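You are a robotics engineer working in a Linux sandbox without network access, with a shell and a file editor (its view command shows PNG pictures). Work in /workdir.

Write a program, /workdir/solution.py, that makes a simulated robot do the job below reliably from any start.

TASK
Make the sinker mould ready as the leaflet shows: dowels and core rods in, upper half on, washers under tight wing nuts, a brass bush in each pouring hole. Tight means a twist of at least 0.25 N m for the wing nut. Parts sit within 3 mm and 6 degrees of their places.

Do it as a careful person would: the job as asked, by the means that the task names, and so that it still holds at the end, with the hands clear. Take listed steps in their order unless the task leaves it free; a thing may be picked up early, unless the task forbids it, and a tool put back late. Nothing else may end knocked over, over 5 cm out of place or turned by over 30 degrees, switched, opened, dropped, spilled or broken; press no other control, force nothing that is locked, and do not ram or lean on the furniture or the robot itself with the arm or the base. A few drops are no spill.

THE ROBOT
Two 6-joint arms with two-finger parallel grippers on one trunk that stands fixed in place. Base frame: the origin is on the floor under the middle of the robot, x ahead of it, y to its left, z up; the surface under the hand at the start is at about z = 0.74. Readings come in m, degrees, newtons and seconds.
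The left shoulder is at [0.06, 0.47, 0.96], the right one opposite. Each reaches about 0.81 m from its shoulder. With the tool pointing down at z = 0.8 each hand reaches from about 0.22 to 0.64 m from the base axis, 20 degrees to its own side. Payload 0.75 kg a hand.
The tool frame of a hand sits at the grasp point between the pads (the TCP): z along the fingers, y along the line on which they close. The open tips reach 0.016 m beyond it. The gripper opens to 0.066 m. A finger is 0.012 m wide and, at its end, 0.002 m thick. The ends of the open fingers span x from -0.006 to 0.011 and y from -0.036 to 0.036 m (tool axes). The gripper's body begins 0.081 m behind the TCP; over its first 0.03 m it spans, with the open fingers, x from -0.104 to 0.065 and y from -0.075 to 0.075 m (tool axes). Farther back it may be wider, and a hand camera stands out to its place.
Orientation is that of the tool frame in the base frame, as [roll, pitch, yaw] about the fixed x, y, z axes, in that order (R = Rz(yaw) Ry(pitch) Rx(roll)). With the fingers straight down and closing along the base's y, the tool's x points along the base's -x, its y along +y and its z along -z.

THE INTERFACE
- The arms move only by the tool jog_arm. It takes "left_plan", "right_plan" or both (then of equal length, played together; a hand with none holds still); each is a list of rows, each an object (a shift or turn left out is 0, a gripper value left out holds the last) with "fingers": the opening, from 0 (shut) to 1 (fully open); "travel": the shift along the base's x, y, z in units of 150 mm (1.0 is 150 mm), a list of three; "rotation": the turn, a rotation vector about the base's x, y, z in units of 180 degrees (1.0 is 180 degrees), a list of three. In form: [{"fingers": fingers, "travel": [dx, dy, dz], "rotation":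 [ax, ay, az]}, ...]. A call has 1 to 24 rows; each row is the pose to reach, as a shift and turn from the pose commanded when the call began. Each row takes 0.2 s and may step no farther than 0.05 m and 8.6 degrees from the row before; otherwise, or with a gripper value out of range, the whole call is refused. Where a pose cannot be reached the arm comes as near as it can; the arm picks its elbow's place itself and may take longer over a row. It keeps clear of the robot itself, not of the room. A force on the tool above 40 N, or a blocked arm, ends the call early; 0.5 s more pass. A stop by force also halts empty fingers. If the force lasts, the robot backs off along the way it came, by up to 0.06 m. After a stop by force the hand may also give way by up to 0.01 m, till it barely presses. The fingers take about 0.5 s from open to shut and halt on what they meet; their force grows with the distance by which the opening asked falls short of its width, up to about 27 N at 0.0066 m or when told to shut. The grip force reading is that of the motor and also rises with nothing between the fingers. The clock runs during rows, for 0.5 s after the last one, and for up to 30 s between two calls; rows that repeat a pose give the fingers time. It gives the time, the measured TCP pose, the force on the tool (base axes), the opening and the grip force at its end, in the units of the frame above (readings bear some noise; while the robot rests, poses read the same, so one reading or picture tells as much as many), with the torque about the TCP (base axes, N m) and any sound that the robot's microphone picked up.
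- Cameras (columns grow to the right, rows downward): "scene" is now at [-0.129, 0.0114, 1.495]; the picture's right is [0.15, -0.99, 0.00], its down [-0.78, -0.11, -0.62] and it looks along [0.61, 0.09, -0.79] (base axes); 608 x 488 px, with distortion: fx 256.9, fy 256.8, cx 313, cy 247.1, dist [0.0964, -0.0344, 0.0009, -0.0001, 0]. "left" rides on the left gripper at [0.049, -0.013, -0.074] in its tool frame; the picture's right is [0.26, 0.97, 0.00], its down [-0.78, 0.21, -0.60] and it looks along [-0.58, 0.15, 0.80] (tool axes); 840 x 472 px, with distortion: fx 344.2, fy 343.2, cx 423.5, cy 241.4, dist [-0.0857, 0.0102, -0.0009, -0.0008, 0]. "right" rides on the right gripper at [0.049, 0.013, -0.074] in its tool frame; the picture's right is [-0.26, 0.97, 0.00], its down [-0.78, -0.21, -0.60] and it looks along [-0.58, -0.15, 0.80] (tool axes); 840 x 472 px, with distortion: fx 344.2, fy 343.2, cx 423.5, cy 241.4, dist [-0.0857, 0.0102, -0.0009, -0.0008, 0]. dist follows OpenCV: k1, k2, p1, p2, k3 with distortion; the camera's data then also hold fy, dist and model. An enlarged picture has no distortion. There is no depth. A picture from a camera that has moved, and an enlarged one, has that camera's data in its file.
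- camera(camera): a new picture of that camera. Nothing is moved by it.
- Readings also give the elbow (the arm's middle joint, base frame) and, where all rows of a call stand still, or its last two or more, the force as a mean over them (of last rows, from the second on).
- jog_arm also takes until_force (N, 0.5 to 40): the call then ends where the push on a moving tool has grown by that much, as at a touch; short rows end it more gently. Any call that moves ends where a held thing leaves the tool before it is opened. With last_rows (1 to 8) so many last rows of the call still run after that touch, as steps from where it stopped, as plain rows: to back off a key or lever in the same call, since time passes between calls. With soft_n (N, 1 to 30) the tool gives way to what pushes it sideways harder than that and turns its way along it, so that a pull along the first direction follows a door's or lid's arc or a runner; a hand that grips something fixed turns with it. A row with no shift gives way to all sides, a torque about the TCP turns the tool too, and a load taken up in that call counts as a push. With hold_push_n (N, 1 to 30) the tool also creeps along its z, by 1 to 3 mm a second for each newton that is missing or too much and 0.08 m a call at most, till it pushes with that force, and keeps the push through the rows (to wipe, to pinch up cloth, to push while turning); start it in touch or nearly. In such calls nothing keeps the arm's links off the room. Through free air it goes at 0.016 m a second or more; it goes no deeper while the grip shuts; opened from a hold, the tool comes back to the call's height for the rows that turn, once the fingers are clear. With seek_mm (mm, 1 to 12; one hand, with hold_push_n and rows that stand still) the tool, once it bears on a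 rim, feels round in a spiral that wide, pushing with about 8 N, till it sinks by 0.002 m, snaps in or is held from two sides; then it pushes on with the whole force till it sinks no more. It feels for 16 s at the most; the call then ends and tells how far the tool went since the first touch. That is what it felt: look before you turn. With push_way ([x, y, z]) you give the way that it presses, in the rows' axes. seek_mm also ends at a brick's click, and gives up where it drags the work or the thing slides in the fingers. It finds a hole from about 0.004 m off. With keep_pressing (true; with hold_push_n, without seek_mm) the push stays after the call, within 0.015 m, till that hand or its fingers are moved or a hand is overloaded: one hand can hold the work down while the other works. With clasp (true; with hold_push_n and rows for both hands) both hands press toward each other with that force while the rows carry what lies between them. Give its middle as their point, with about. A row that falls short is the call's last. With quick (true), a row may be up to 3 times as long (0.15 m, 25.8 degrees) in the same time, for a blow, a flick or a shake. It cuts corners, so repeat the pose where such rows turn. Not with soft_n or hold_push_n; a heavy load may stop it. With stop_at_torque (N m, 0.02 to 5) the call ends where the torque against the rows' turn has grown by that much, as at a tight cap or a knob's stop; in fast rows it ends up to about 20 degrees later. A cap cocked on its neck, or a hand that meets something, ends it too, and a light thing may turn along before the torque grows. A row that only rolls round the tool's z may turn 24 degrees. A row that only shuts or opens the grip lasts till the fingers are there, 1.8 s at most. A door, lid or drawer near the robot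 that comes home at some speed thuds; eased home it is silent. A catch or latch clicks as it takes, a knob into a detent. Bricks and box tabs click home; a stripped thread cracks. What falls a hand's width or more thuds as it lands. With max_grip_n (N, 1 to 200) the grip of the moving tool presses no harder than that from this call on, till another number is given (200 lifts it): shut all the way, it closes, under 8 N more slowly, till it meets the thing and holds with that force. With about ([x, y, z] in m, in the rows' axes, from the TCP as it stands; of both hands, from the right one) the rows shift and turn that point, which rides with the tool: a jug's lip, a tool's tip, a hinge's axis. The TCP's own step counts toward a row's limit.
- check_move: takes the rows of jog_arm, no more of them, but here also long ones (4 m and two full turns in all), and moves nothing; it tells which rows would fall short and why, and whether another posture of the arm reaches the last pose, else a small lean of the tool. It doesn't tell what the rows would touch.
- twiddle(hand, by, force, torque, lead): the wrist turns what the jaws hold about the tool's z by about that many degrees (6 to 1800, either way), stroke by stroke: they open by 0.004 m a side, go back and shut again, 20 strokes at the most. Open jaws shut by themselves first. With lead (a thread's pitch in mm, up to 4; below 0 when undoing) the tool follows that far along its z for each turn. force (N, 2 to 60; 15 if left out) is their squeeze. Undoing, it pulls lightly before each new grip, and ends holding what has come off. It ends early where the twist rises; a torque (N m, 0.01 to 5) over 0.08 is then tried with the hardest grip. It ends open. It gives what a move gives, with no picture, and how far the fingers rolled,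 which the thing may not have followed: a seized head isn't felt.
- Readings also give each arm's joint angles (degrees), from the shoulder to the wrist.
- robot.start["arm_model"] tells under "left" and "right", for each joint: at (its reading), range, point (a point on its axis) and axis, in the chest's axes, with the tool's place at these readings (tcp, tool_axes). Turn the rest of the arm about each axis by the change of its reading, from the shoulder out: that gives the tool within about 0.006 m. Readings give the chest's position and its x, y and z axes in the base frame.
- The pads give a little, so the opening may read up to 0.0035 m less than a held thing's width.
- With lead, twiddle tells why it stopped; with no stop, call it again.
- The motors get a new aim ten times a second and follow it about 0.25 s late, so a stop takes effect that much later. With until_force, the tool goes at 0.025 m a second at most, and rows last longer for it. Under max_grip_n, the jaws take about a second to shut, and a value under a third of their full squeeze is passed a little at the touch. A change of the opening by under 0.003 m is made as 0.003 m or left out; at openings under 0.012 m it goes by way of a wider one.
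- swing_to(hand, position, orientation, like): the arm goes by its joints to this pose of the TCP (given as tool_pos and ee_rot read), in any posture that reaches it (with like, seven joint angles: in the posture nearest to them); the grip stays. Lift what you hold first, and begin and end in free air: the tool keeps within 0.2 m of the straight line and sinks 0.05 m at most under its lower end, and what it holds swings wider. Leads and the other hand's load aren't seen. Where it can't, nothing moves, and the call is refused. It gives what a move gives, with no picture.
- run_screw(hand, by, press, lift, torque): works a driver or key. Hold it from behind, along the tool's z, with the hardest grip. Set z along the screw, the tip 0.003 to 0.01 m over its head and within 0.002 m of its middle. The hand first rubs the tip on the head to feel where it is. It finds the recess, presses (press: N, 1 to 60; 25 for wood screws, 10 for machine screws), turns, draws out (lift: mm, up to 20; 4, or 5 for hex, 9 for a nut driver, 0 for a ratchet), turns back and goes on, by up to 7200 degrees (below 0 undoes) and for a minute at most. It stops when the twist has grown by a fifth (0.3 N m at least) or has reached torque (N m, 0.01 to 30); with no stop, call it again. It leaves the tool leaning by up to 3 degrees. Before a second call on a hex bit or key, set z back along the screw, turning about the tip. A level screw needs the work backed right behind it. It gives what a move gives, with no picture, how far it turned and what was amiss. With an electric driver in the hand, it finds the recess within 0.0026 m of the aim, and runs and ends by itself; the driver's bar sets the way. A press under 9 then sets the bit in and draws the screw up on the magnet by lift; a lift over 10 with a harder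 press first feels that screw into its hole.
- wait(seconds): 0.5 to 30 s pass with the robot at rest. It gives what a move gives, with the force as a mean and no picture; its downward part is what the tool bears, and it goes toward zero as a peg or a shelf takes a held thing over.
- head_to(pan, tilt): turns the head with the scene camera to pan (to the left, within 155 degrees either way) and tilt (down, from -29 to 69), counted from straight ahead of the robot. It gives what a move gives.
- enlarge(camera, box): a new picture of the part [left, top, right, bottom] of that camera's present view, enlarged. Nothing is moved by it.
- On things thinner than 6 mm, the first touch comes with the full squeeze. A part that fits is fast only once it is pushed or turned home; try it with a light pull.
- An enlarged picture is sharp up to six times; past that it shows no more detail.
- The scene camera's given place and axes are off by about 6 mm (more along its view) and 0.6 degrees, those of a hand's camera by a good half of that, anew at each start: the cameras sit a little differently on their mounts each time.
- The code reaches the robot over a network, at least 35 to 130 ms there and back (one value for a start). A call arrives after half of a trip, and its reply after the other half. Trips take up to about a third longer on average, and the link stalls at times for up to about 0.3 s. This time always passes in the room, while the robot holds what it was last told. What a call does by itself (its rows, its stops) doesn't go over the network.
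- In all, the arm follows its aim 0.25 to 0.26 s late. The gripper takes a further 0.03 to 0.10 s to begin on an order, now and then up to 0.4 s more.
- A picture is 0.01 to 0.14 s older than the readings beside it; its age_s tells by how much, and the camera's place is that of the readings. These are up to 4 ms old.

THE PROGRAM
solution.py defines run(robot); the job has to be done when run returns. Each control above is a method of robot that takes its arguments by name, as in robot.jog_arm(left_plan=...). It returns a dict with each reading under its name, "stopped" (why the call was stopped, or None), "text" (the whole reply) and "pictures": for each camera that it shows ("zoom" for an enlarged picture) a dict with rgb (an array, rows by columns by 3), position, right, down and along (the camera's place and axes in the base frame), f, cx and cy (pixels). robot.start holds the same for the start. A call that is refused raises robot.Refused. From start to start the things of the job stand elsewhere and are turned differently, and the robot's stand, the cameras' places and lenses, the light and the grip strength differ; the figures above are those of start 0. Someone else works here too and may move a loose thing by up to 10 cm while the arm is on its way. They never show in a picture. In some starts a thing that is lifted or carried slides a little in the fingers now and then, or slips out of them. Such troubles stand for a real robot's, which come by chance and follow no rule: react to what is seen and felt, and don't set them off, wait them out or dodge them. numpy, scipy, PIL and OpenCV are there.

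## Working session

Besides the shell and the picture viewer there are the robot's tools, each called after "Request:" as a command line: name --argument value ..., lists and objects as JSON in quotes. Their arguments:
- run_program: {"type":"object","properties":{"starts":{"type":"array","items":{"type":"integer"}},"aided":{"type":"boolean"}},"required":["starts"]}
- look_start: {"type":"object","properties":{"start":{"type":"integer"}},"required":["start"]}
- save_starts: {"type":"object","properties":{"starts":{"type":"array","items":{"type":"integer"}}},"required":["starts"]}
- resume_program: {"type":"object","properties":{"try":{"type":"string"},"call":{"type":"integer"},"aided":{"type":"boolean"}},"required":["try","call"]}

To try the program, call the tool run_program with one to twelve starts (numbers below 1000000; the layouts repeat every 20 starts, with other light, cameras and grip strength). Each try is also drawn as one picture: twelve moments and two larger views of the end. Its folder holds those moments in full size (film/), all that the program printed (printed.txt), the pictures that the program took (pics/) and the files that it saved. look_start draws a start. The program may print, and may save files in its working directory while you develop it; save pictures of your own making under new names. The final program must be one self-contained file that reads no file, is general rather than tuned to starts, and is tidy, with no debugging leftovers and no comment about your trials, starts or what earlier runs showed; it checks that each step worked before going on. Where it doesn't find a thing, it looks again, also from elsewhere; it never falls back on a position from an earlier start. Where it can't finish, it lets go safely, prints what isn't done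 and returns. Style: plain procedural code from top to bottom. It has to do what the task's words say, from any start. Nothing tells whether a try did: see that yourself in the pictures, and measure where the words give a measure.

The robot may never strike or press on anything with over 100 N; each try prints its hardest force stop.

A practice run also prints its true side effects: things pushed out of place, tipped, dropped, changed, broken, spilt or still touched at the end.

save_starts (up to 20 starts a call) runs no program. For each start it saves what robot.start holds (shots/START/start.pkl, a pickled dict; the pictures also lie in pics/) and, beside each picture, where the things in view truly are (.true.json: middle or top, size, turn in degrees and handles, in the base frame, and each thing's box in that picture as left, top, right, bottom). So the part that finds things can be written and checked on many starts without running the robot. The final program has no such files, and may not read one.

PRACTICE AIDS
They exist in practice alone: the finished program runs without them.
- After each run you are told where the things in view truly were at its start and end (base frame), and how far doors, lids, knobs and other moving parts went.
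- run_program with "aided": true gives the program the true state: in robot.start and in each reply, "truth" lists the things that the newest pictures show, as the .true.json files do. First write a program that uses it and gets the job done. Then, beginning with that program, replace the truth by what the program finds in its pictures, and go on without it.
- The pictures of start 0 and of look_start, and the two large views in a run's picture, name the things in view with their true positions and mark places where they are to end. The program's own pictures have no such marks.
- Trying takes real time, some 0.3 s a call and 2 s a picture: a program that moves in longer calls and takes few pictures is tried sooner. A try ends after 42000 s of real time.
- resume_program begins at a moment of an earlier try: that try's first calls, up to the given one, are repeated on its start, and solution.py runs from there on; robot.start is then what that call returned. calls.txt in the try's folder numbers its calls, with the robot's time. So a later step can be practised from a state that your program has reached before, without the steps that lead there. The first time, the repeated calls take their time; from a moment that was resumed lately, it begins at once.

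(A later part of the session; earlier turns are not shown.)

```bash
cd /workdir; cat src/p7_move.py src/p8_handle.py src/p9_job.py
```

```text
# ---------------------------------------------------------------- moving

PARKED = {hand: pose([0.25, SHOULDER[hand][1], 1.05]) @ DOWN for hand in HANDS}


def send(job, hand, aims, opening=None, **options):
    """Commands the joint angles in aims one after the other."""
    arm = job.arms[hand]
    start, poses = chain(hand, arm.aim)[0], []
    for a, b in zip([arm.aim] + aims, aims):
        count = 1
        while True:
            path = [chain(hand, a + (b - a) * i / count)[0] for i in range(count + 1)]
            steps = np.array([gap(*pair) for pair in zip(path[1:], path)])
            excess = max(np.linalg.norm(steps[:, :3], axis=1).max() / 0.04, np.linalg.norm(steps[:, 3:], axis=1).max() / 0.146)
            if excess <= 1:
                break
            count = int(count * excess) + 1
        poses += path[1:]
    grip = {} if opening is None else {"fingers": float(np.clip(opening / FULL_OPENING, 0, 1))}
    while poses:
        steps = [gap(T, start) for T in poses[:20]]
        rows = [dict(travel=list(d[:3] / 0.15), rotation=list(d[3:] / np.pi), **grip) for d in steps]
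        reply = job.robot.jog_arm(**{hand + "_plan": rows}, **options)
        note_readings(job, reply)
        if reply["stopped"] or "out of reach" in reply["text"]:
            arm.aim, arm.astray = arm.q, True
            raise Trouble(f"the {hand} arm stopped: {reply['stopped'] or 'out of reach'}")
        start, poses = poses[len(steps) - 1], poses[20:]
    arm.aim = aims[-1]


def swing(job, hand, q):
    """Goes by the joints to the readings q, after which the commanded pose is known again."""
    arm = job.arms[hand]
    aim = q + yielding(hand, q, arm.load)
    T = chain(hand, aim)[0]
    angles = Rotation.from_matrix(T[:3, :3]).as_euler("xyz", degrees=True)
    like = np.insert(aim / DEG * ([1] * 6 if hand == "right" else [-1, 1, 1, -1, 1, -1]), 2, 0)
    note_readings(job, job.robot.swing_to(hand=hand, position=list(T[:3, 3]), orientation=list(angles), like=list(like)))
    arm.aim, arm.astray, arm.way = aim, False, np.zeros(6)


def follow(job, hand, path, rest=0, **options):
    """Goes through a list of joint readings, leading each joint by its sag and its friction."""
    arm = job.arms[hand]
    aims = []
    for last, q in zip([arm.q] + path, path):
        way = np.where(np.abs(q - last) > 0.02 * DEG, np.sign(q - last), arm.way)
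        if not aims and (way != arm.way)[1:3].any():
            aims.append(last + yielding(hand, last, arm.load) + 0.7 * way * FRICTION_LAG + arm.bias)
        arm.way = way
        aims.append(q + yielding(hand, q, arm.load) + way * FRICTION_LAG + arm.bias)
    send(job, hand, aims + aims[-1:] * rest, **options)


def line_to(job, hand, T, pace):
    """The joint readings along the straight way to T, about pace apart."""
    start = tool_of(job, hand)
    d = gap(T, start)
    count = int(max(np.linalg.norm(d[:3]) / pace, np.linalg.norm(d[3:]) / (6 * DEG))) + 1
    return [readings_for(job, hand, nudge(start, d * i / count))[0] for i in range(1, count)] + [solve(job, hand, T)]


def glide(job, hand, T, pace=10 * MM, **options):
    follow(job, hand, line_to(job, hand, T, pace), **options)


def settle(job, hand, T, **options):
    """Goes straight to T through free air, and learns by how much each joint falls short there."""
    arm, path = job.arms[hand], line_to(job, hand, T, 10 * MM)
    follow(job, hand, path, rest=1, **options)
    arm.bias = np.clip(arm.bias + 0.5 * (path[-1] - arm.q), -DEG, DEG)


def set_jaws(job, hand, opening):
    send(job, hand, [job.arms[hand].aim], min(opening, FULL_OPENING))


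def lifted(job, hand, T, height):
    """T raised along the fingers' faces, and drawn toward the shoulder as far as the reach demands."""
    T = pose(height * unit(EZ - T[2, 1] * T[:3, 1])) @ T
    excess = readings_for(job, hand, T)[1] - LONGEST_REACH + 2 * MM
    return pose(max(excess, 0) * unit(SHOULDER[hand] - apply(T, -WRIST_TO_TCP * EZ))) @ T


def route_to(job, hand, q):
    """Joint readings that lead to q, over whatever stands in the way."""
    arm, heights = job.arms[hand], room_of(job).body
    points = np.vstack(hand_points(FULL_OPENING) + hand_points(0)[:1])
    if arm.held:
        points = np.vstack([points, apply(arm.held.T, FORMS[arm.held.kind].point[::5])])
    ends, routes = [tool_of(job, hand), tool_of(job, hand, q)], []
    for floor in TABLE + np.array([0, 0.07, 0.1, 0.13, 0.17, 0.22, 0.3]):
        rises = [max(0, floor - apply(T, points)[:, 2].min()) for T in ends]
        corners = [readings_for(job, hand, lifted(job, hand, T, rise))[0] for T, rise in zip(ends, rises)]
        corners = [arm.q] + [np.clip(corner, JOINT_LOW, JOINT_HIGH) for corner in corners] + [q]
        poses = np.array([tool_of(job, hand, a + (b - a) * share) for a, b, count in zip(corners, corners[1:], (4, 30, 4))
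                          for share in np.linspace(0, 1, count)])
        space, wanted = headroom(heights, poses, points), 0.022
        for T, there in zip(ends, space[[0, -1]]):
            away = np.linalg.norm((poses - T)[:, :2] @ np.array([[0.05, 0], [0, 0.05], [0, 0], [1, 1]]), axis=1).max(-1)
            wanted = np.minimum(wanted, there - 3 * MM + 0.5 * away)
        routes.append((min(0, (space - wanted).min()), corners[1:]))
        if routes[-1][0] == 0:
            break
    return max(routes, key=lambda way: way[0])[1]


def regain(job, hand):
    """After a stop, lifts the hand and gives it a known command again."""
    arm = job.arms[hand]
    if arm.astray:
        arm.aim, arm.way, arm.bias = arm.q, np.zeros(6), np.zeros(6)
        T = tool_of(job, hand)
        glide(job, hand, lifted(job, hand, T, np.clip(TABLE + 0.2 - T[2, 3], 0.001, 0.09)))
        swing(job, hand, arm.q)


def go(job, hand, q, opening=None):
    regain(job, hand)
    arm, path = job.arms[hand], []
    for corner in route_to(job, hand, q):
        if np.abs(corner - (path[-1] if path else arm.q)).max() > 0.3 * DEG:
            path.append(corner)
    arm.bias, arm.parked = np.zeros(6), False
    follow(job, hand, path or [q], rest=1, opening=opening)


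def park(job, hand):
    if not job.arms[hand].parked:
        go(job, hand, joints_for(hand, PARKED[hand])[0])
        job.arms[hand].parked = True


def travel(job, hand, T, opening=None):
    """Takes a hand to a pose in free air, with the other one out of the way."""
    q = solve(job, hand, T)
    park(job, HANDS[1 - HANDS.index(hand)])
    go(job, hand, q, opening)


# ---------------------------------------------------------------- picking up and putting down

UPPER_MASS = 0.5
# How far above its seat a part first meets the mould, and the points of the part that meet it (millimetres).
ENTRY = dict(dowel=15, rod=3.5, upper=28, washer=12, nut=8, bush=7.6)
LEADS = dict(dowel=[(0, 0, -15)], rod=[(0, 0, -10), (0, 0, 37)], upper=[(x, 0, -8) for x in STUD_X],
             washer=[(0, 0, -2)], nut=[(0, 0, -10)], bush=[(0, 0, -11)])


def opening_for(room, T, width):
    """The widest opening for which the finger tips have room at T."""
    spaces = np.array([tip_room(room.tips, T[None], width, play)[0] for play in PLAYS])
    return width + PLAYS[np.argmax(spaces > min(spaces.max(), 0) - MM)]


def grip_pose(job, move):
    """The tool's pose for a move's grip, with the finger tips just clear of the ground, and the opening to come with."""
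    room, T = room_of(job, move.thing), move.thing.T @ move.turn @ move.grip.T
    opening = opening_for(room, T, move.grip.width)
    space = tip_room(room.plain.ravel(), T[None], move.grip.width, opening - move.grip.width)[0]
    return lifted(job, move.hand, T, np.clip(0.7 * MM - space, 0, 3 * MM)), opening


def check_loose(job, hand, thing):
    if not follow_up(job, look(job, hand, thing), thing, (0.7, 1.5), (3, 6)):
        thing.sure = False
        raise Trouble(f"the {thing.kind} is not where it was")


def check_held(job, hand, view=None):
    thing = job.arms[hand].held
    if not follow_up(job, view or look(job, hand), thing, (0.4, 1.5), (2.5, 9)):
        raise Trouble(f"the {thing.kind} is not seen in the hand")


def pick_up(job, move, route):
    """Takes a part in the hand; gives the move, which is chosen anew if a closer look speaks against it."""
    thing = move.thing
    for _ in range(3):
        T, opening = grip_pose(job, move)
        travel(job, move.hand, lifted(job, move.hand, T, 0.05), opening)
        check_loose(job, move.hand, thing)
        costs = grip_costs(job, room_of(job, thing), [thing.T], move.turn[None], [move.grip])[0]
        if costs[0, HANDS.index(move.hand), 0] < move.effort + 2:
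            break
        move = best_move(job, thing, route)
        if move.cost == np.inf:
            raise Trouble(f"no grip for the {thing.kind}")
    else:
        raise Trouble(f"no steady grip for the {thing.kind}")
    hand, arm = move.hand, job.arms[move.hand]
    settle(job, hand, lifted(job, hand, grip_pose(job, move)[0], 0.02))
    check_loose(job, hand, thing)
    T, opening = grip_pose(job, move)
    settle(job, hand, lifted(job, hand, T, 0.012), opening=opening)
    glide(job, hand, T, 4 * MM, rest=1)
    set_jaws(job, hand, 0)
    if not -4.5 * MM < arm.opening - move.grip.width < 3 * MM:
        set_jaws(job, hand, opening)
        glide(job, hand, lifted(job, hand, T, 0.04))
        thing.sure = False
        raise Trouble(f"the fingers missed the {thing.kind}")
    meant = inverse(move.grip.T)
    held = nudge(meant, gap(inverse(tool_of(job, hand)) @ thing.T @ move.turn, meant) * [1, 0, 1, 0, 1, 0])
    believe(job, thing, held, doubt(0.8, 8 if thing.kind == "nut" else 2.5), hand)
    arm.held, arm.load, arm.bias, thing.seat = thing, UPPER_MASS * (thing.kind == "upper"), np.zeros(6), None
    glide(job, hand, lifted(job, hand, T, 0.045), 7 * MM, rest=1)
    check_held(job, hand)
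    return move


def let_go(job, hand):
    """Opens the hand, draws it up and looks how the part has come to rest; tells whether it was seen."""
    arm = job.arms[hand]
    thing, T = arm.held, tool_of(job, hand)
    opening = opening_for(room_of(job), T, arm.opening + MM)
    believe(job, thing, place_of(job, thing), doubt(0.7, 2))
    arm.held, arm.load, arm.bias = None, 0, np.zeros(6)
    follow(job, hand, [arm.q])
    set_jaws(job, hand, opening)
    glide(job, hand, lifted(job, hand, T, 0.04), 7 * MM, rest=1)
    thing.sure = bool(follow_up(job, look(job, hand, thing), thing, (0.5, 2), (3, 10)))
    return thing.sure


def set_down(job, hand, goal):
    thing = job.arms[hand].held
    travel(job, hand, lifted(job, hand, goal @ inverse(thing.T), 0.035))
    settle(job, hand, lifted(job, hand, goal @ inverse(thing.T), 0.015))
    check_held(job, hand)
    settle(job, hand, raised(goal, 6 * MM) @ inverse(thing.T))
    glide(job, hand, raised(goal, -1.5 * MM) @ inverse(thing.T), 3 * MM, rest=1)
    let_go(job, hand)


def holder_of(job, kind):
    return known(job, "upper")[0] if kind == "bush" else job.base


def misfit(job, thing, goal):
    """How far the leading points of a part are beside and above their places, at the worst."""
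    leads = np.array(LEADS[thing.kind]) * MM
    off = apply(place_of(job, thing), leads) - apply(goal, leads)
    return np.linalg.norm(off[:, :2], axis=1).max(), off[:, 2].max()


def check_both(job, hand, holder):
    """Finds a held part and what it goes on in one picture."""
    view = look(job, hand, holder)
    if not follow_up(job, view, holder, (0.3, 0.1), (2.5, 1.5)):
        raise Trouble(f"the {holder.kind} is not where it was")
    check_held(job, hand, view)


def line_up(job, hand, holder, seat):
    """Brings a held part just over the place where it enters its seat, which is given in its holder's axes."""
    thing = job.arms[hand].held
    for tries in range(7):
        for height in (8, 2.5):
            settle(job, hand, raised(holder.T @ seat, (ENTRY[thing.kind] + height) * MM) @ inverse(thing.T))
        if not tries:
            check_both(job, hand, holder)
        if misfit(job, thing, holder.T @ seat)[0] < (0.35 + 0.07 * tries) * MM:
            break


def insert(job, hand, seat):
    """Lowers a held part into its seat, with a new aim each time that it lands on the rim."""
    thing = job.arms[hand].held
    holder, entry = holder_of(job, thing.kind), ENTRY[thing.kind] * MM
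    travel(job, hand, lifted(job, hand, holder.T @ seat @ inverse(thing.T), entry + 0.025))
    check_both(job, hand, holder)
    for tries in range(8):
        aim = pose(np.r_[job.dice.normal(size=2), 0] * 0.12 * tries * MM) @ seat
        line_up(job, hand, holder, aim)
        glide(job, hand, raised(holder.T @ aim, max(entry - 6 * MM, -2 * MM)) @ inverse(thing.T), 2 * MM, rest=2)
        if thing.kind == "nut":
            return
        if thing.kind == "upper":
            check_both(job, hand, holder)
        if misfit(job, thing, holder.T @ seat)[1] < max(entry - 2.5 * MM, 1.5 * MM):
            break
    else:
        raise Trouble(f"the {thing.kind} does not go in")
    for depth in (2, 5, 9):
        glide(job, hand, raised(holder.T @ aim, -depth * MM) @ inverse(thing.T), 3 * MM, rest=2)
        if misfit(job, thing, holder.T @ seat)[1] < 0.8 * MM:
            break


def is_seated(job, thing, seat):
    goal = holder_of(job, thing.kind).T @ seat
    askew = angle_between(thing.T[:3, 2], goal[:3, 2])
    return np.linalg.norm(thing.T[:3, 3] - goal[:3, 3]) < 2.5 * MM and askew < 5 * DEG


def compliance(hand, q):
    T, points, axes = chain(hand, q)
    J = np.cross(axes, T[:3, 3] - points).T
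    return J / STIFFNESS @ J.T


def drag(job, stroke):
    """Takes the base by one end, eases its weight and draws it along a stroke, pulling as hard as it takes."""
    hand, arm, base = stroke.hand, job.arms[stroke.hand], job.base
    travel(job, hand, lifted(job, hand, base.T @ stroke.grip, 0.06), FULL_OPENING)
    check_loose(job, hand, base)
    settle(job, hand, lifted(job, hand, base.T @ stroke.grip, 0.025))
    glide(job, hand, base.T @ stroke.grip, 6 * MM, rest=1)
    set_jaws(job, hand, 0)
    first = tool_of(job, hand)
    held, shown = inverse(first) @ base.T, base.T
    end = np.array([stroke.end * DRAG_X, BLOCK_Y * MM, 17 * MM])
    goal = on_base(stroke.states[-1], *end[:2])
    pull = 4 * unit(goal - apply(base.T, end)[:2])
    for _ in range(len(stroke.states) + 8):
        T = tool_of(job, hand)
        step = goal - apply(T, TIP)[:2]
        if np.linalg.norm(step) < 6 * MM or arm.opening < 0.045:
            break
        step *= min(1, 0.012 / np.linalg.norm(step))
        wanted = pose(np.r_[apply(T, TIP)[:2] + step, apply(first, TIP)[2]]) @ spin(2, yaw_of(T @ held) - yaw_of(shown))
        q, reach = readings_for(job, hand, wanted @ pose(R=first[:3, :3]) @ pose(-TIP))
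        if reach > LONGEST_REACH:
            break
        aim = q + yielding(hand, q, 0, np.r_[pull, 8]) + np.sign(q - arm.q) * FRICTION_LAG * [1, 1, 1, 0, 0, 0]
        send(job, hand, [(aim + arm.aim) / 2, aim, aim])
        short = step - (apply(tool_of(job, hand), TIP) - apply(T, TIP))[:2]
        pull = pull + 0.8 * np.linalg.solve(compliance(hand, q)[:2, :2], short)
        pull *= min(1, 28 / np.linalg.norm(pull))
    for _ in range(2):
        send(job, hand, [arm.q + yielding(hand, arm.q, 0)] * 2)
    T = tool_of(job, hand)
    believe(job, base, pose([*(T @ held)[:2, 3], TABLE]) @ spin(2, yaw_of(T @ held)), doubt(0.01, 0.01))
    set_jaws(job, hand, FULL_OPENING)
    glide(job, hand, lifted(job, hand, T, 0.07), rest=1)
    if not follow_up(job, look(job, hand, base), base, (7, 3.5), (14, 7)):
        raise Trouble("the base is not where it was drawn")


# ---------------------------------------------------------------- the job

def new_job(robot):
    job = Record(robot=robot, arms={}, things=[], green={}, front=0.22, error=np.zeros(FIRST_THING),
                 clutter=np.full(MAP_SIZE, TABLE, np.float32), dice=np.random.default_rng(0))
    for kind in FITTINGS + tuple(kind for kind, count in PARTS.items() for _ in range(count)):
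        first = FIRST_THING + 6 * len(job.things)
        job.things.append(Record(kind=kind, T=None, hand=None, seat=None, sure=False, slot=slice(first, first + 6)))
    job.base = job.things[0]
    job.P = np.zeros((job.things[-1].slot.stop,) * 2)
    job.P[SCENE, SCENE] = doubt(6, 0.55)
    for hand in HANDS:
        read = read_pose(robot.start, hand)
        job.arms[hand] = Record(read=read, mount=inverse(read) @ camera_pose(robot.start["pictures"][hand]),
                                held=None, load=0, astray=True, parked=False)
        job.P[ZEROS[hand], ZEROS[hand]] = np.diag(np.array([0.8, 0.4, 0.4, 2.6, 2.6, 2.6]) * DEG) ** 2
        job.P[STAND[hand], STAND[hand]] = doubt(np.array([9, 3, 2]), np.array([0.3, 0.4, 0.05]))
        job.P[LOCAL[hand], LOCAL[hand]] = LOCAL_DOUBT
        job.P[MOUNT[hand], MOUNT[hand]] = doubt(np.array([3, 3.2, 4.5]), 0.3)
    note_readings(job, robot.start)
    return job



def calibrate(job):
    """Shows each hand's camera the bench from several sides, which tells how the arm differs from its readings."""
    for hand, side in zip(HANDS, (1, -1)):
        for i, (x, y, yaw, lean) in enumerate(((0.36, 0.13, -140, 0), (0.4, 0.1, -70, -20), (0.42, 0.3, -20, -30),
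                                               (0.42, 0.35, 50, 15), (0.4, 0.2, 100, 0))):
            travel(job, hand, pose([x, side * y, TABLE + 0.16]) @ spin(2, side * yaw * DEG) @ spin(1, lean * DEG) @ DOWN)
            look(job, hand, rough=i < 3)


def view_from_above(job, point, distance=0.075):
    """Takes the hand that has the easiest way there over a point, and gives its view."""
    poses = np.array([pose(point) @ spin(2, yaw * DEG) @ spin(1, lean * DEG) @ DOWN @ pose(-distance * EZ)
                      for yaw in range(0, 360, 15) for lean in range(-30, 41, 10)])
    cost = np.array([strain(job, hand, poses) + 0.5 * np.abs(readings_for(job, hand, poses)[0] - job.arms[hand].q).max(1)
                     for hand in HANDS]) + 3 * crowding(room_of(job), poses, FULL_OPENING)
    if cost.min() == np.inf:
        raise Trouble("no hand gets there to look")
    side, best = np.unravel_index(cost.argmin(), cost.shape)
    travel(job, HANDS[side], poses[best], FULL_OPENING)
    return look(job, HANDS[side])


def inspect(job, thing):
    thing.sure = identify(job, view_from_above(job, thing.T[:3, 3]), thing)
    if thing.sure:
        sight(job, job.scene, thing)


def move_part(job, things, seats, barred=None):
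    """Takes one of some parts a step toward one of the seats, or to a parking place if there are none."""
    kind = things[0].kind
    holder = holder_of(job, kind)
    route = plan_route(job, kind, [holder.T @ seat for seat in seats], barred)
    move = min((best_move(job, thing, route) for thing in things), key=lambda move: move.cost)
    if move.cost == np.inf:
        raise Trouble(f"no grip for a {kind}")
    move = pick_up(job, move, route)
    index, turned = best_place(job, move, route)
    if index >= len(seats):
        set_down(job, move.hand, route.places[index] @ turned)
        return
    insert(job, move.hand, seats[index] @ turned)
    if kind == "nut":
        screw_down(job, move.hand, seats[index])
    if not let_go(job, move.hand) or not is_seated(job, move.thing, seats[index]):
        raise Trouble(f"the {kind} does not sit right")
    move.thing.seat = seats[index]


def fit_kind(job, kind):
    while True:
        loose = [thing for thing in known(job, kind) if thing.seat is None]
        if not loose:
            break
        for thing in loose:
            if not thing.sure:
                inspect(job, thing)
        move_part(job, loose, [seat for seat in SEATS[kind] if not any(np.array_equal(thing.seat, seat) for thing in known(job, kind))])


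def bring_mould_near(job):
    for _ in range(10):
        strokes = plan_drags(job)
        if not strokes:
            break
        drag(job, strokes[0])
```

```bash
cd /workdir; cat dev/e6.py dev/aid.py dev/trace.py dev/mk.sh dev/logwrap.py dev/mock.py dev/dr.py dev/replay.py dev/util.py
```

```text
def run(robot):
    job=new_job(robot)
    for h in HANDS: swing(job,h,joints_for(h,PARKED[h])[0]); job.arms[h].parked=True; job.arms[h].bias=np.zeros(6)
    v=job.scene=scene_view(job); job.front=front_edge(job,v); discover(job,v); chart_clutter(job,v)
    calibrate(job); chart_clutter(job,v)
    for i,th in enumerate(sorted(known(job,*PARTS),key=lambda t:t.T[1,3])):
        try: inspect(job,th)
        except Trouble as e: print(th.kind,e); continue
    try:
        bring_mould_near(job)
        for kind in ('dowel','rod','upper','washer'): fit_kind(job,kind)
    finally: flush(job); save(job,f'c{_n(job)}')

# ---- practice helpers
np.set_printoptions(precision=2,suppress=True,linewidth=200)
import pickle,time,os
U6=np.repeat([1e3,1/DEG],3)
NAMES={'sinker mould base':'base','core rod':'rod','brass sprue bush':'bush','upper mould half':'upper','steel dowel':'dowel','thick washer':'washer','wing nut':'nut'}
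def ori(p,yaw=0,tilt=0): return pose(p)@spin(2,yaw*DEG)@spin(1,tilt*DEG)@DOWN
class _P(pickle.Pickler):
    def persistent_id(s,o): return 'R' if o is Record else None
class _U(pickle.Unpickler):
    def persistent_load(s,i): return Record
def _n(job): return getattr(job.robot,'_n',0)
def save(job,name):
    r,v=job.robot,getattr(job,'scene',None); job.robot=None
    if v is not None:
        if not hasattr(v,'file'): v.file=f'scene{getattr(r,"_n",0)}.jpg'; cv2.imwrite(v.file,v.smooth.astype(np.uint8),[1,97]); v.dir=os.getcwd()
        job.scene=Record(**{k:x for k,x in vars(v).items() if k not in('smooth','level','edges','colours')})
    _P(open(name+'.pkl','wb')).dump(job); job.robot,job.scene=r,v
def load(robot,f):
    job=_U(open(f,'rb')).load(); job.robot=robot; v=getattr(job,'scene',None)
    if v is not None:
        import glob
        g=[x for x in [os.path.dirname(f)+'/'+v.file]+sorted(glob.glob('/workdir/runs/*_'+os.path.dirname(f).split('_')[-1]+'/'+v.file))[::-1] if os.path.exists(x)]
        v.smooth=cv2.imread(g[0]).astype(np.float32); v.level=cv2.GaussianBlur(v.smooth,(0,0),5); v.edges=v.colours=None
    return job
def overlay(job,view,name):
    aim_view(job,view); im=(255*(view.smooth/255)**.7).astype(np.uint8)
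    for th in known(job)+(fingers_of(job,view.camera) if view.camera!='scene' else []):
        for u,v in outline(view,FORMS[th.kind],place_of(job,th),blockers_for(job,view,th))[2]: cv2.circle(im,(int(u*16),int(v*16)),8,(255,0,255),-1,cv2.LINE_AA,4)
    cv2.imwrite(name+'.jpg',im[...,::-1])

# ---- tracing
PEND=[]; TRUTH=[]
def flush(job):
    while PEND: v,n=PEND.pop(); overlay(job,v,f'v{n}')
def wrap(name):
    def deco(f):
        old=globals()[name]; globals()[name]=lambda *a,**k: f(old,*a,**k)
    return deco
def P(job,*a): print(f'[{_n(job)}]',*a)
def mm(v): return np.round(np.asarray(v)*1e3,1).tolist()
def terr(job,th):
    L=job.robot._log; T=place_of(job,th); tr=next((e[2]['truth'] for e in L[::-1] if 'truth' in e[2]),[])
    c=[(np.array(t['centre'])-(th.kind=='base')*.03*EZ,t['tilt']) for t in tr if NAMES.get(t['name'])==th.kind]
    if not c: return ''
    p,tilt=min(c,key=lambda x:np.linalg.norm(x[0]-T[:3,3]))
    return f'err{mm(T[:3,3]-p)} tilt {angle_between(T[:3,2],EZ)/DEG:.0f}/{tilt:.0f}'
@wrap('hand_view')
def _(old,job,hand):
    flush(job); v=old(job,hand); PEND.append((v,_n(job))); return v
@wrap('send')
def _(old,job,*a,**k): flush(job); return old(job,*a,**k)
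@wrap('follow_up')
def _(old,job,view,th,*a):
    T0=th.T; f=old(job,view,th,*a)
    P(job,'  see',th.kind,'held' if th.hand else '',f'{f.support:.2f} w{f.weight:.0f}' if f else 'NOT SEEN',np.round(gap(th.T,T0)*U6,1).tolist(),terr(job,th)); return f
@wrap('inspect')
def _(old,job,th):
    T0=th.T; old(job,th); P(job,'inspect',th.kind,th.sure,mm(th.T[:3,3]) if th.T is not None else None,terr(job,th) if th.T is not None else '')
@wrap('pick_up')
def _(old,job,m,route):
    P(job,'PICK',m.thing.kind,mm(m.thing.T[:3,3]),m.hand,'grip',[g is m.grip for g in GRIPS[m.thing.kind]].index(True),f'cost {m.cost:.1f}/{m.effort:.1f}')
    return old(job,m,route)
@wrap('set_jaws')
def _(old,job,hand,o): old(job,hand,o); P(job,'  jaws',round(o*1e3,1),'->',round(job.arms[hand].opening*1e3,1))
@wrap('misfit')
def _(old,job,th,goal):
    r=old(job,th,goal); P(job,'  misfit',mm(r)); return r
@wrap('set_down')
def _(old,job,hand,goal): P(job,'SET DOWN',mm(goal[:3,3]),goal[2,:3].round(1)); return old(job,hand,goal)
@wrap('insert')
def _(old,job,hand,seat): P(job,'INSERT',mm(seat[:3,3])); return old(job,hand,seat)
@wrap('is_seated')
def _(old,job,th,seat):
    r=old(job,th,seat); P(job,'SEATED',th.kind,r,np.round(gap(inverse(holder_of(job,th.kind).T)@th.T,seat)*U6,1)[:3].tolist()); return r
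@wrap('move_part')
def _(old,job,*a):
    flush(job); save(job,f'c{_n(job)}'); return old(job,*a)
@wrap('drag')
def _(old,job,s):
    flush(job); save(job,f'c{_n(job)}'); P(job,'DRAG',s.hand,s.end,len(s.states),'tool z',s.grip[:3,2].round(2),'to',s.states[-1]*[1e3,1e3,1/DEG]); old(job,s)
    P(job,'  base at',mm(job.base.T[:2,3]),round(yaw_of(job.base.T)/DEG,1))
cd /workdir; if [ "$1" = e0 ]; then cat src/p[1-9]_*.py dev/aid.py > solution.py; else cat src/p[1-9]_*.py dev/aid.py dev/trace.py dev/$1.py dev/logwrap.py > solution.py; fi; python3 dev/undef.py

class _Logged:
    def __init__(s, robot):
        s._r = robot; s.start = robot.start; s.Refused = robot.Refused; s._log = []; s._n = 0
        s._add('start', {}, robot.start)
    def _add(s, n, k, r):
        d = {a: b for a, b in r.items() if a != 'pictures'}
        d['pictures'] = {c: {a: b for a, b in p.items() if a != 'rgb'} for c, p in r.get('pictures', {}).items()}
        s._log.append((n, k, d))
    def note(s, **k): s._log.append(('note', k, {}))
    def __getattr__(s, n):
        def f(**k):
            r = getattr(s._r, n)(**k); s._n += 1; s._add(n, k, r); return r
        return f
_run = run
def run(robot):
    import pickle, sys, traceback, contextlib
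    w = _Logged(robot)
    with open('out.txt', 'w', buffering=1) as f, contextlib.redirect_stdout(f):
        try: _run(w)
        except Exception: traceback.print_exc(file=f)
        finally: pickle.dump(w._log, open('log.pkl', 'wb'))
from replay import *
import solution as S
class Mock:
    """kinematic stand-in: catches plain bugs, counts rows"""
    def __init__(s,job): s.job=job; s.cmd={h:PARKED[h] for h in HANDS}; s.open={h:.066 for h in HANDS}; s.t=0; s.way={h:np.zeros(6) for h in HANDS}; s.q={h:joints_for(h,PARKED[h])[0] for h in HANDS}; s.width=0
    def reply(s):
        r=dict(stopped=None,text='')
        for h in HANDS:
            T=chain(h,s.q[h])[0]; r.update({h+'_tool_pos':T[:3,3],h+'_ee_rot':Rotation.from_matrix(T[:3,:3]).as_euler('xyz',degrees=True),h+'_opening':s.open[h],h+'_wrist_force':np.zeros(3)})
        return r
    def goto(s,h,T):
        a,reach=joints_for(h,T); assert reach<.604,reach
        q=a-yielding(h,s.q[h],s.job.arms[h].load); s.q[h]=np.clip(s.q[h],q-FRICTION_LAG,q+FRICTION_LAG); s.cmd[h]=T
    def swing_to(s,hand,position,orientation,like): s.goto(hand,pose(position,Rotation.from_euler('xyz',orientation,degrees=True).as_matrix())); return s.reply()
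    def jog_arm(s,left_plan=None,right_plan=None,**k):
        h='left' if left_plan else 'right'; T0=s.cmd[h]; s.t+=.7
        for r in left_plan or right_plan:
            s.goto(h,nudge(T0,np.r_[np.array(r['travel'])*.15,np.array(r['rotation'])*np.pi])); s.t+=.2
            if 'fingers' in r: s.open[h]=r['fingers']*.066 or s.width
        return s.reply()
S.look=lambda *a,**k:None; S.follow_up=lambda *a:True; S.identify=lambda *a:True; S.sight=lambda *a:None
gp=S.grip_pose
def grip_pose(job,m): job.robot.width=m.grip.width; return gp(job,m)
S.grip_pose=grip_pose
dr=S.drag; S.yielding=lambda h,q,l,p=None: yielding(h,q,l)
def drag(job,s):
    job.robot.width=.052; dr(job,s); job.base.T=pose([*s.states[-1][:2],TABLE])@spin(2,s.states[-1][2]); out.append('D')
S.drag=drag
pu=S.pick_up
def pick_up(job,m,r):
    out.append(f"{m.thing.kind[0]}{m.hand[0]}{[g is m.grip for g in GRIPS[m.thing.kind]].index(True)}({m.effort:.0f}/{m.cost:.0f})")
    if len(out)>45: raise Trouble('loop')
    return pu(job,m,r)
S.pick_up=pick_up
S.screw_down=lambda job,h,seat: glide(job,h,raised(tool_of(job,h),-misfit(job,job.arms[h].held,job.base.T@seat)[1]))
S.is_seated=lambda *a:True
for n in [int(a) for a in sys.argv[1:]] or SETS:
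    r=Replay(n); job=new_job(r); old=pickle.load(open(f'/workdir/data/s{n}/job.pkl','rb')); job.clutter,job.front,job.scene=old.clutter,old.front,None
    job.clutter=np.where(job.clutter<TABLE-.001,job.clutter,cv2.morphologyEx(job.clutter,cv2.MORPH_CLOSE,np.ones((1,41))))
    for a,b in zip(job.things,old.things): a.T=b.T
    job.robot=Mock(job); out=[]; t=time.time()
    for h in HANDS: swing(job,h,joints_for(h,PARKED[h])[0]); job.arms[h].parked=True; job.arms[h].bias=np.zeros(6)
    calibrate(job); bring_mould_near(job)
    for kind in PARTS:
        try: fit_kind(job,kind)
        except Trouble as e:
            out.append(f'<<{e}>>')
            for h in HANDS:
                if job.arms[h].held: job.arms[h].held.T=None; job.arms[h].held=None
    print(n,'cpu',round(time.time()-t),'sim',round(job.robot.t),' '.join(out),flush=True)
from replay import *
def rows(d,a,b):
    L=pickle.load(open(f'/workdir/runs/{d}/log.pkl','rb'))
    for i in range(a,min(b,len(L))):
        n,k,r=L[i]
        if n!='jog_arm': continue
        h='left' if 'left_plan' in k else 'right'; T=read_pose(r,h)
        print(i,h[0],len(k[h+'_plan']),'tip',(apply(T,TIP)*1e3).round(1),'z',T[:3,2].round(2),'F',r[h+'_wrist_force'],'M',r[h+'_moment'],'o',round(r[h+'_opening']*1e3,1),(r['stopped'] or '')[:60])
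if __name__=='__main__': rows(sys.argv[1],int(sys.argv[2]),int(sys.argv[3]))
import sys,pickle,glob,os,time; sys.path.insert(0,'/workdir'); sys.path.insert(0,'/workdir/dev')
import solution
from solution import *
from util import session,rgb,montage,load as loadpic
SETS=[0,1,22,3,24,25,26,27,28,9,10,11,32,33,34,15,36,37,18,39]
class Replay:
    def __init__(s,n):
        s.P,s.L=session(f'/workdir/data/s{n}'); s.start=dict(s.L[0][2]); s.i=0; s.truth=s.start['truth']
    def head_to(s,**k): return {}
    def nxt(s,name):
        p=s.P[s.i]; s.i+=1; rgb(p); return dict(p['read'],pictures={name:p})
    def camera(s,**k): return s.nxt('scene')
    def enlarge(s,**k): return s.nxt('zoom')
def errors(job,truth):
    out=[]
    for t in truth:
        k=NAMES.get(t['name']) or ('nut' if 'nut' in t['name'] and 'board' not in t['name'] else None)
        if not k: continue
        c=np.array(t['centre'])-(k=='base')*.03*EZ; c2=known(job,k)
        if not c2: out.append((k,np.full(3,999.),0,t['tilt'])); continue
        th=min(c2,key=lambda x:np.linalg.norm(x.T[:3,3]-c)); tilt=np.degrees(angle_between(th.T[:3,2],EZ))
        if k=='rod': tilt=abs(tilt-90); t=dict(t,tilt=0 if t['tilt']==90 else t['tilt'])
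        if k in('base','upper'): tilt+=abs((yaw_of(th.T)/DEG-t['yaw']+180)%360-180)
        out.append((k,(th.T[:3,3]-c)*1e3,tilt,t['tilt']))
    return out
import numpy as np, json, cv2, glob
from PIL import Image
def load(f):
    p=json.load(open(f.replace('.png','.json')))
    for k in ('position','right','down','along','dist'):
        if k in p: p[k]=np.array(p[k],float)
    p['rgb']=np.array(Image.open(f).convert('RGB')); return p
def proj(p,X):
    R=np.array([p['right'],p['down'],p['along']]); c=(np.atleast_2d(X)-p['position'])@R.T
    x=c[:,:2]/c[:,2:]
    if 'dist' in p:
        r2=(x**2).sum(1,keepdims=True); d=p['dist']; x=x*(1+d[0]*r2+d[1]*r2**2)
    return x*[p['f'],p.get('fy',p['f'])]+[p['cx'],p['cy']]
def ortho(pics,x0,x1,y0,y1,res,z):
    xs=np.arange(x1,x0,-res); ys=np.arange(y1,y0,-res)
    X,Y=np.meshgrid(xs,ys,indexing='ij'); P=np.c_[X.ravel(),Y.ravel(),np.full(X.size,z)]
    out=np.zeros(X.shape+(3,),np.uint8)
    for p in pics:
        uv=proj(p,P).reshape(X.shape+(2,)).astype(np.float32)
        h,w=p['rgb'].shape[:2]
        ok=(uv[...,0]>1)&(uv[...,0]<w-2)&(uv[...,1]>1)&(uv[...,1]<h-2)
        out[ok]=cv2.remap(p['rgb'],uv[...,0],uv[...,1],cv2.INTER_LINEAR)[ok]
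    return out
def montage(ims,n,f='/workdir/m.png'):
    h=max(i.shape[0] for i in ims); w=max(i.shape[1] for i in ims)
    W=np.zeros((h*((len(ims)+n-1)//n),w*n,3),np.uint8)
    for k,i in enumerate(ims): W[(k//n)*h:(k//n)*h+i.shape[0],(k%n)*w:(k%n)*w+i.shape[1]]=i
    Image.fromarray(W).save(f)
import pickle,os
def session(d):
    """list of (call name, kwargs, reply, picture or None, last readings)"""
    L=pickle.load(open(d+'/log.pkl','rb')); fs=sorted(f for f in glob.glob(d+'/pics/*.png') if not os.path.basename(f).startswith('000'))
    fs.sort(key=lambda f:int(os.path.basename(f).split('_')[0]))
    out=[];last=L[0][2];k=0
    for n,kw,r in L[1:]:
        if 'left_tool_pos' in r: last=r
        if n in('camera','enlarge'):
            p=dict(list(r['pictures'].values())[0]); p['file']=fs[k]; k+=1; p['cam']=kw['camera']; p['read']=last; p['zoom']=n=='enlarge'; out.append(p)
    return out,L
def rgb(p):
    if 'rgb' not in p: p['rgb']=np.array(Image.open(p['file']).convert('RGB'))
    return p['rgb']
def rect(p,c,yaw,z,hx,hy,res=0.0003,grid=0.02):
    a=np.radians(yaw); u=np.arange(-hx,hx,res); v=np.arange(hy,-hy,-res); U,V=np.meshgrid(u,v)
    P=np.c_[(c[0]+U*np.cos(a)-V*np.sin(a)).ravel(),(c[1]+U*np.sin(a)+V*np.cos(a)).ravel(),np.full(U.size,z)]
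    uv=proj(p,P).reshape(U.shape+(2,)).astype(np.float32)
    im=cv2.remap(rgb(p),uv[...,0],uv[...,1],cv2.INTER_CUBIC)
    im=(255*(im/255.)**0.7).astype(np.uint8)
    for x in np.arange(-10,11)*grid:
        for y in np.arange(-10,11)*grid:
            cv2.circle(im,(int(round((x+hx)/res)),int(round((hy-y)/res))),3 if x==y==0 else 1,(0,255,255),-1)
    return im
def best(P,X):
    return min(P,key=lambda p:np.abs((proj(p,X)[0]-[304,243])/[304,243]).max())
```

View /workdir/start0/pics/000_scene.png

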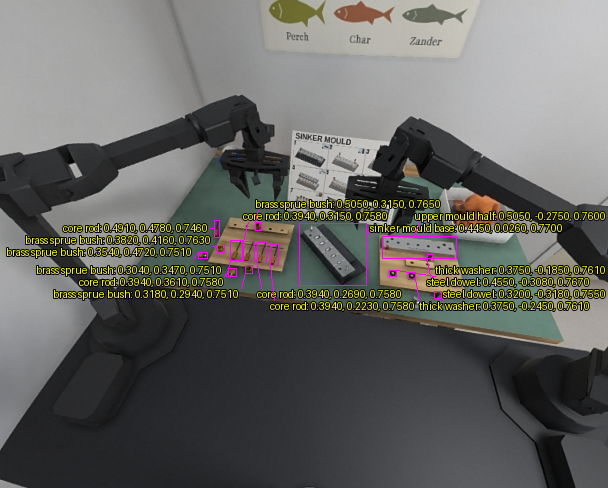

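```bash
cd /workdir; ls runs/018_start55 | head -100 | tr '\n' ' '; tail -32 runs/018_start55/out.txt; cat dev/e5.py dev/e3.py
```

```text
c120.pkl c141.pkl c175.pkl c200.pkl c227.pkl c269.pkl c300.pkl c312.pkl c70.pkl c85.pkl calls.txt film film.png log.pkl out.txt pics printed.txt scene70.jpg solution.py v100.jpg v120.jpg v123.jpg v125.jpg v130.jpg v132.jpg v135.jpg v141.jpg v145.jpg v147.jpg v152.jpg v154.jpg v157.jpg v16.jpg v175.jpg v177.jpg v179.jpg v18.jpg v184.jpg v187.jpg v190.jpg v20.jpg v200.jpg v203.jpg v205.jpg v210.jpg v213.jpg v216.jpg v22.jpg v227.jpg v230.jpg v232.jpg v237.jpg v24.jpg v240.jpg v243.jpg v251.jpg v269.jpg v27.jpg v271.jpg v273.jpg v278.jpg v280.jpg v283.jpg v29.jpg v300.jpg v304.jpg v306.jpg v31.jpg v311.jpg v33.jpg v35.jpg v37.jpg v39.jpg v41.jpg v43.jpg v45.jpg v47.jpg v49.jpg v52.jpg v54.jpg v56.jpg v58.jpg v60.jpg v62.jpg v64.jpg v66.jpg v68.jpg v70.jpg v72.jpg v85.jpg v88.jpg v90.jpg v95.jpg v97.jpg     flush(job); save(job,f'c{_n(job)}'); return old(job,*a)
                                                ~~~^^^^^^^^
  File "solution.py", line 1685, in move_part
    set_down(job, move.hand, route.places[index] @ turned)
    ~~~~~~~~^^^^^^^^^^^^^^^^^^^^^^^^^^^^^^^^^^^^^^^^^^^^^^
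  File "solution.py", line 1749, in <lambda>
    old=globals()[name]; globals()[name]=lambda *a,**k: f(old,*a,**k)
                                                        ~^^^^^^^^^^^^
  File "solution.py", line 1781, in _
    def _(old,job,hand,goal): P(job,'SET DOWN',mm(goal[:3,3]),goal[2,:3].round(1)); return old(job,hand,goal)
                                                                                           ~~~^^^^^^^^^^^^^^^
  File "solution.py", line 1509, in set_down
    travel(job, hand, lifted(job, hand, goal @ inverse(thing.T), 0.035))
    ~~~~~~^^^^^^^^^^^^^^^^^^^^^^^^^^^^^^^^^^^^^^^^^^^^^^^^^^^^^^^^^^^^^^
  File "solution.py", line 1419, in travel
    go(job, hand, q, opening)
    ~~^^^^^^^^^^^^^^^^^^^^^^^
  File "solution.py", line 1406, in go
    follow(job, hand, path or [q], rest=1, opening=opening)
    ~~~~~~^^^^^^^^^^^^^^^^^^^^^^^^^^^^^^^^^^^^^^^^^^^^^^^^^
  File "solution.py", line 1333, in follow
    send(job, hand, aims + aims[-1:] * rest, **options)
    ~~~~^^^^^^^^^^^^^^^^^^^^^^^^^^^^^^^^^^^^^^^^^^^^^^^
  File "solution.py", line 1749, in <lambda>
    old=globals()[name]; globals()[name]=lambda *a,**k: f(old,*a,**k)
                                                        ~^^^^^^^^^^^^
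  File "solution.py", line 1763, in _
    def _(old,job,*a,**k): flush(job); return old(job,*a,**k)
                                              ~~~^^^^^^^^^^^^
  File "solution.py", line 1307, in send
    raise Trouble(f"the {hand} arm stopped: {reply['stopped'] or 'out of reach'}")
<run_path>.Trouble: the right arm stopped: stopped in row 10 (right hand): the held thing left the tool; the commanded pose is now the measured one
def run(robot):
    job=load(robot,'/workdir/runs/011_start0/cal.pkl'); h='left'
    robot.head_to(pan=0,tilt=52); p=robot.camera(camera='scene')['pictures']['scene']
    v=SimpleNamespace(T=camera_pose(p),f=p['f'],centre=np.array([p['cx'],p['cy']])); out=[]
    for hand,pt in (('left',[.25,.09,.95]),):
      for k,(yaw,op) in enumerate(((90,.02),(0,.066),(-90,.02))):
        ray=unit(np.array(pt)+[0,0,.08]-v.T[:3,3]); el=np.arcsin(-ray[2])
        T=pose(pt)@spin(2,np.arctan2(ray[1],ray[0]))@spin(1,el)@spin(2,yaw*DEG)@DOWN
        follow(job,hand,[solve(job,hand,T)],opening=op,rest=2)
        T=tool_of(job,hand); u,w=project(v,apply(T,[0,0,-.08]))[0]
        z=robot.enlarge(camera='scene',box=[float(u-75),float(w-60),float(u+75),float(w+60)])['pictures']['zoom']
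        out.append((z,T,job.arms[hand].opening,job.arms[hand].mount))
    pickle.dump(out,open('grip.pkl','wb'))
FRICTION_LAG[:]=np.array([.11,1.1,.45,.1,.25,.15])*DEG
def jswing(job,hand,aim):
    arm=job.arms[hand]; T=chain(hand,aim)[0]
    angles = Rotation.from_matrix(T[:3, :3]).as_euler("xyz", degrees=True)
    like = np.insert(aim / DEG * ([1] * 6 if hand == "right" else [-1, 1, 1, -1, 1, -1]), 2, 0)
    q0=arm.q
    r=job.robot.swing_to(hand=hand, position=list(T[:3, 3]), orientation=list(angles), like=list(like)); note_readings(job,r)
    if V: print('  t',r['time'],'da',(aim-arm.aim)/DEG,'dq',(arm.q-q0)/DEG,'lag',(aim-arm.q-yielding(hand,arm.q,0))/DEG)
    arm.aim=aim
def creep2(job,hand,T):
    arm=job.arms[hand]; q=solve(job,hand,T); change=q-arm.q
    way=np.where(np.abs(change)>.02*DEG,np.sign(change),arm.way); arm.way=way
    jswing(job,hand,q+yielding(hand,q,0)+way*FRICTION_LAG)
def run(robot):
    global V
    job=load(robot,'/workdir/runs/011_start0/cal.pkl')
    rng=np.random.default_rng(0); h='left'; E=[]
    while len(E)<6:
        V=len(E)<4
        T=ori([rng.uniform(.3,.45),rng.uniform(0,.3),.85],rng.uniform(-180,180),rng.uniform(-20,20))
        try: q=solve(job,h,raised(T,.045)); solve(job,h,T)
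        except Trouble: continue
        if q[4]<.4 or abs(q[5])>2.5: continue
        follow(job,h,[q]); e=[]
        for z in (.012,.008,.004,.004,.004,0):
            creep2(job,h,raised(T,z)); e.append(gap(tool_of(job,h),raised(T,z))[:3])
        E.append(e); print((np.array(e)*1e3).round(1).tolist()); glide(job,h,raised(T,.045),pace=.02)
    print(np.sqrt((np.array(E)**2).mean(0))*1e3)
```

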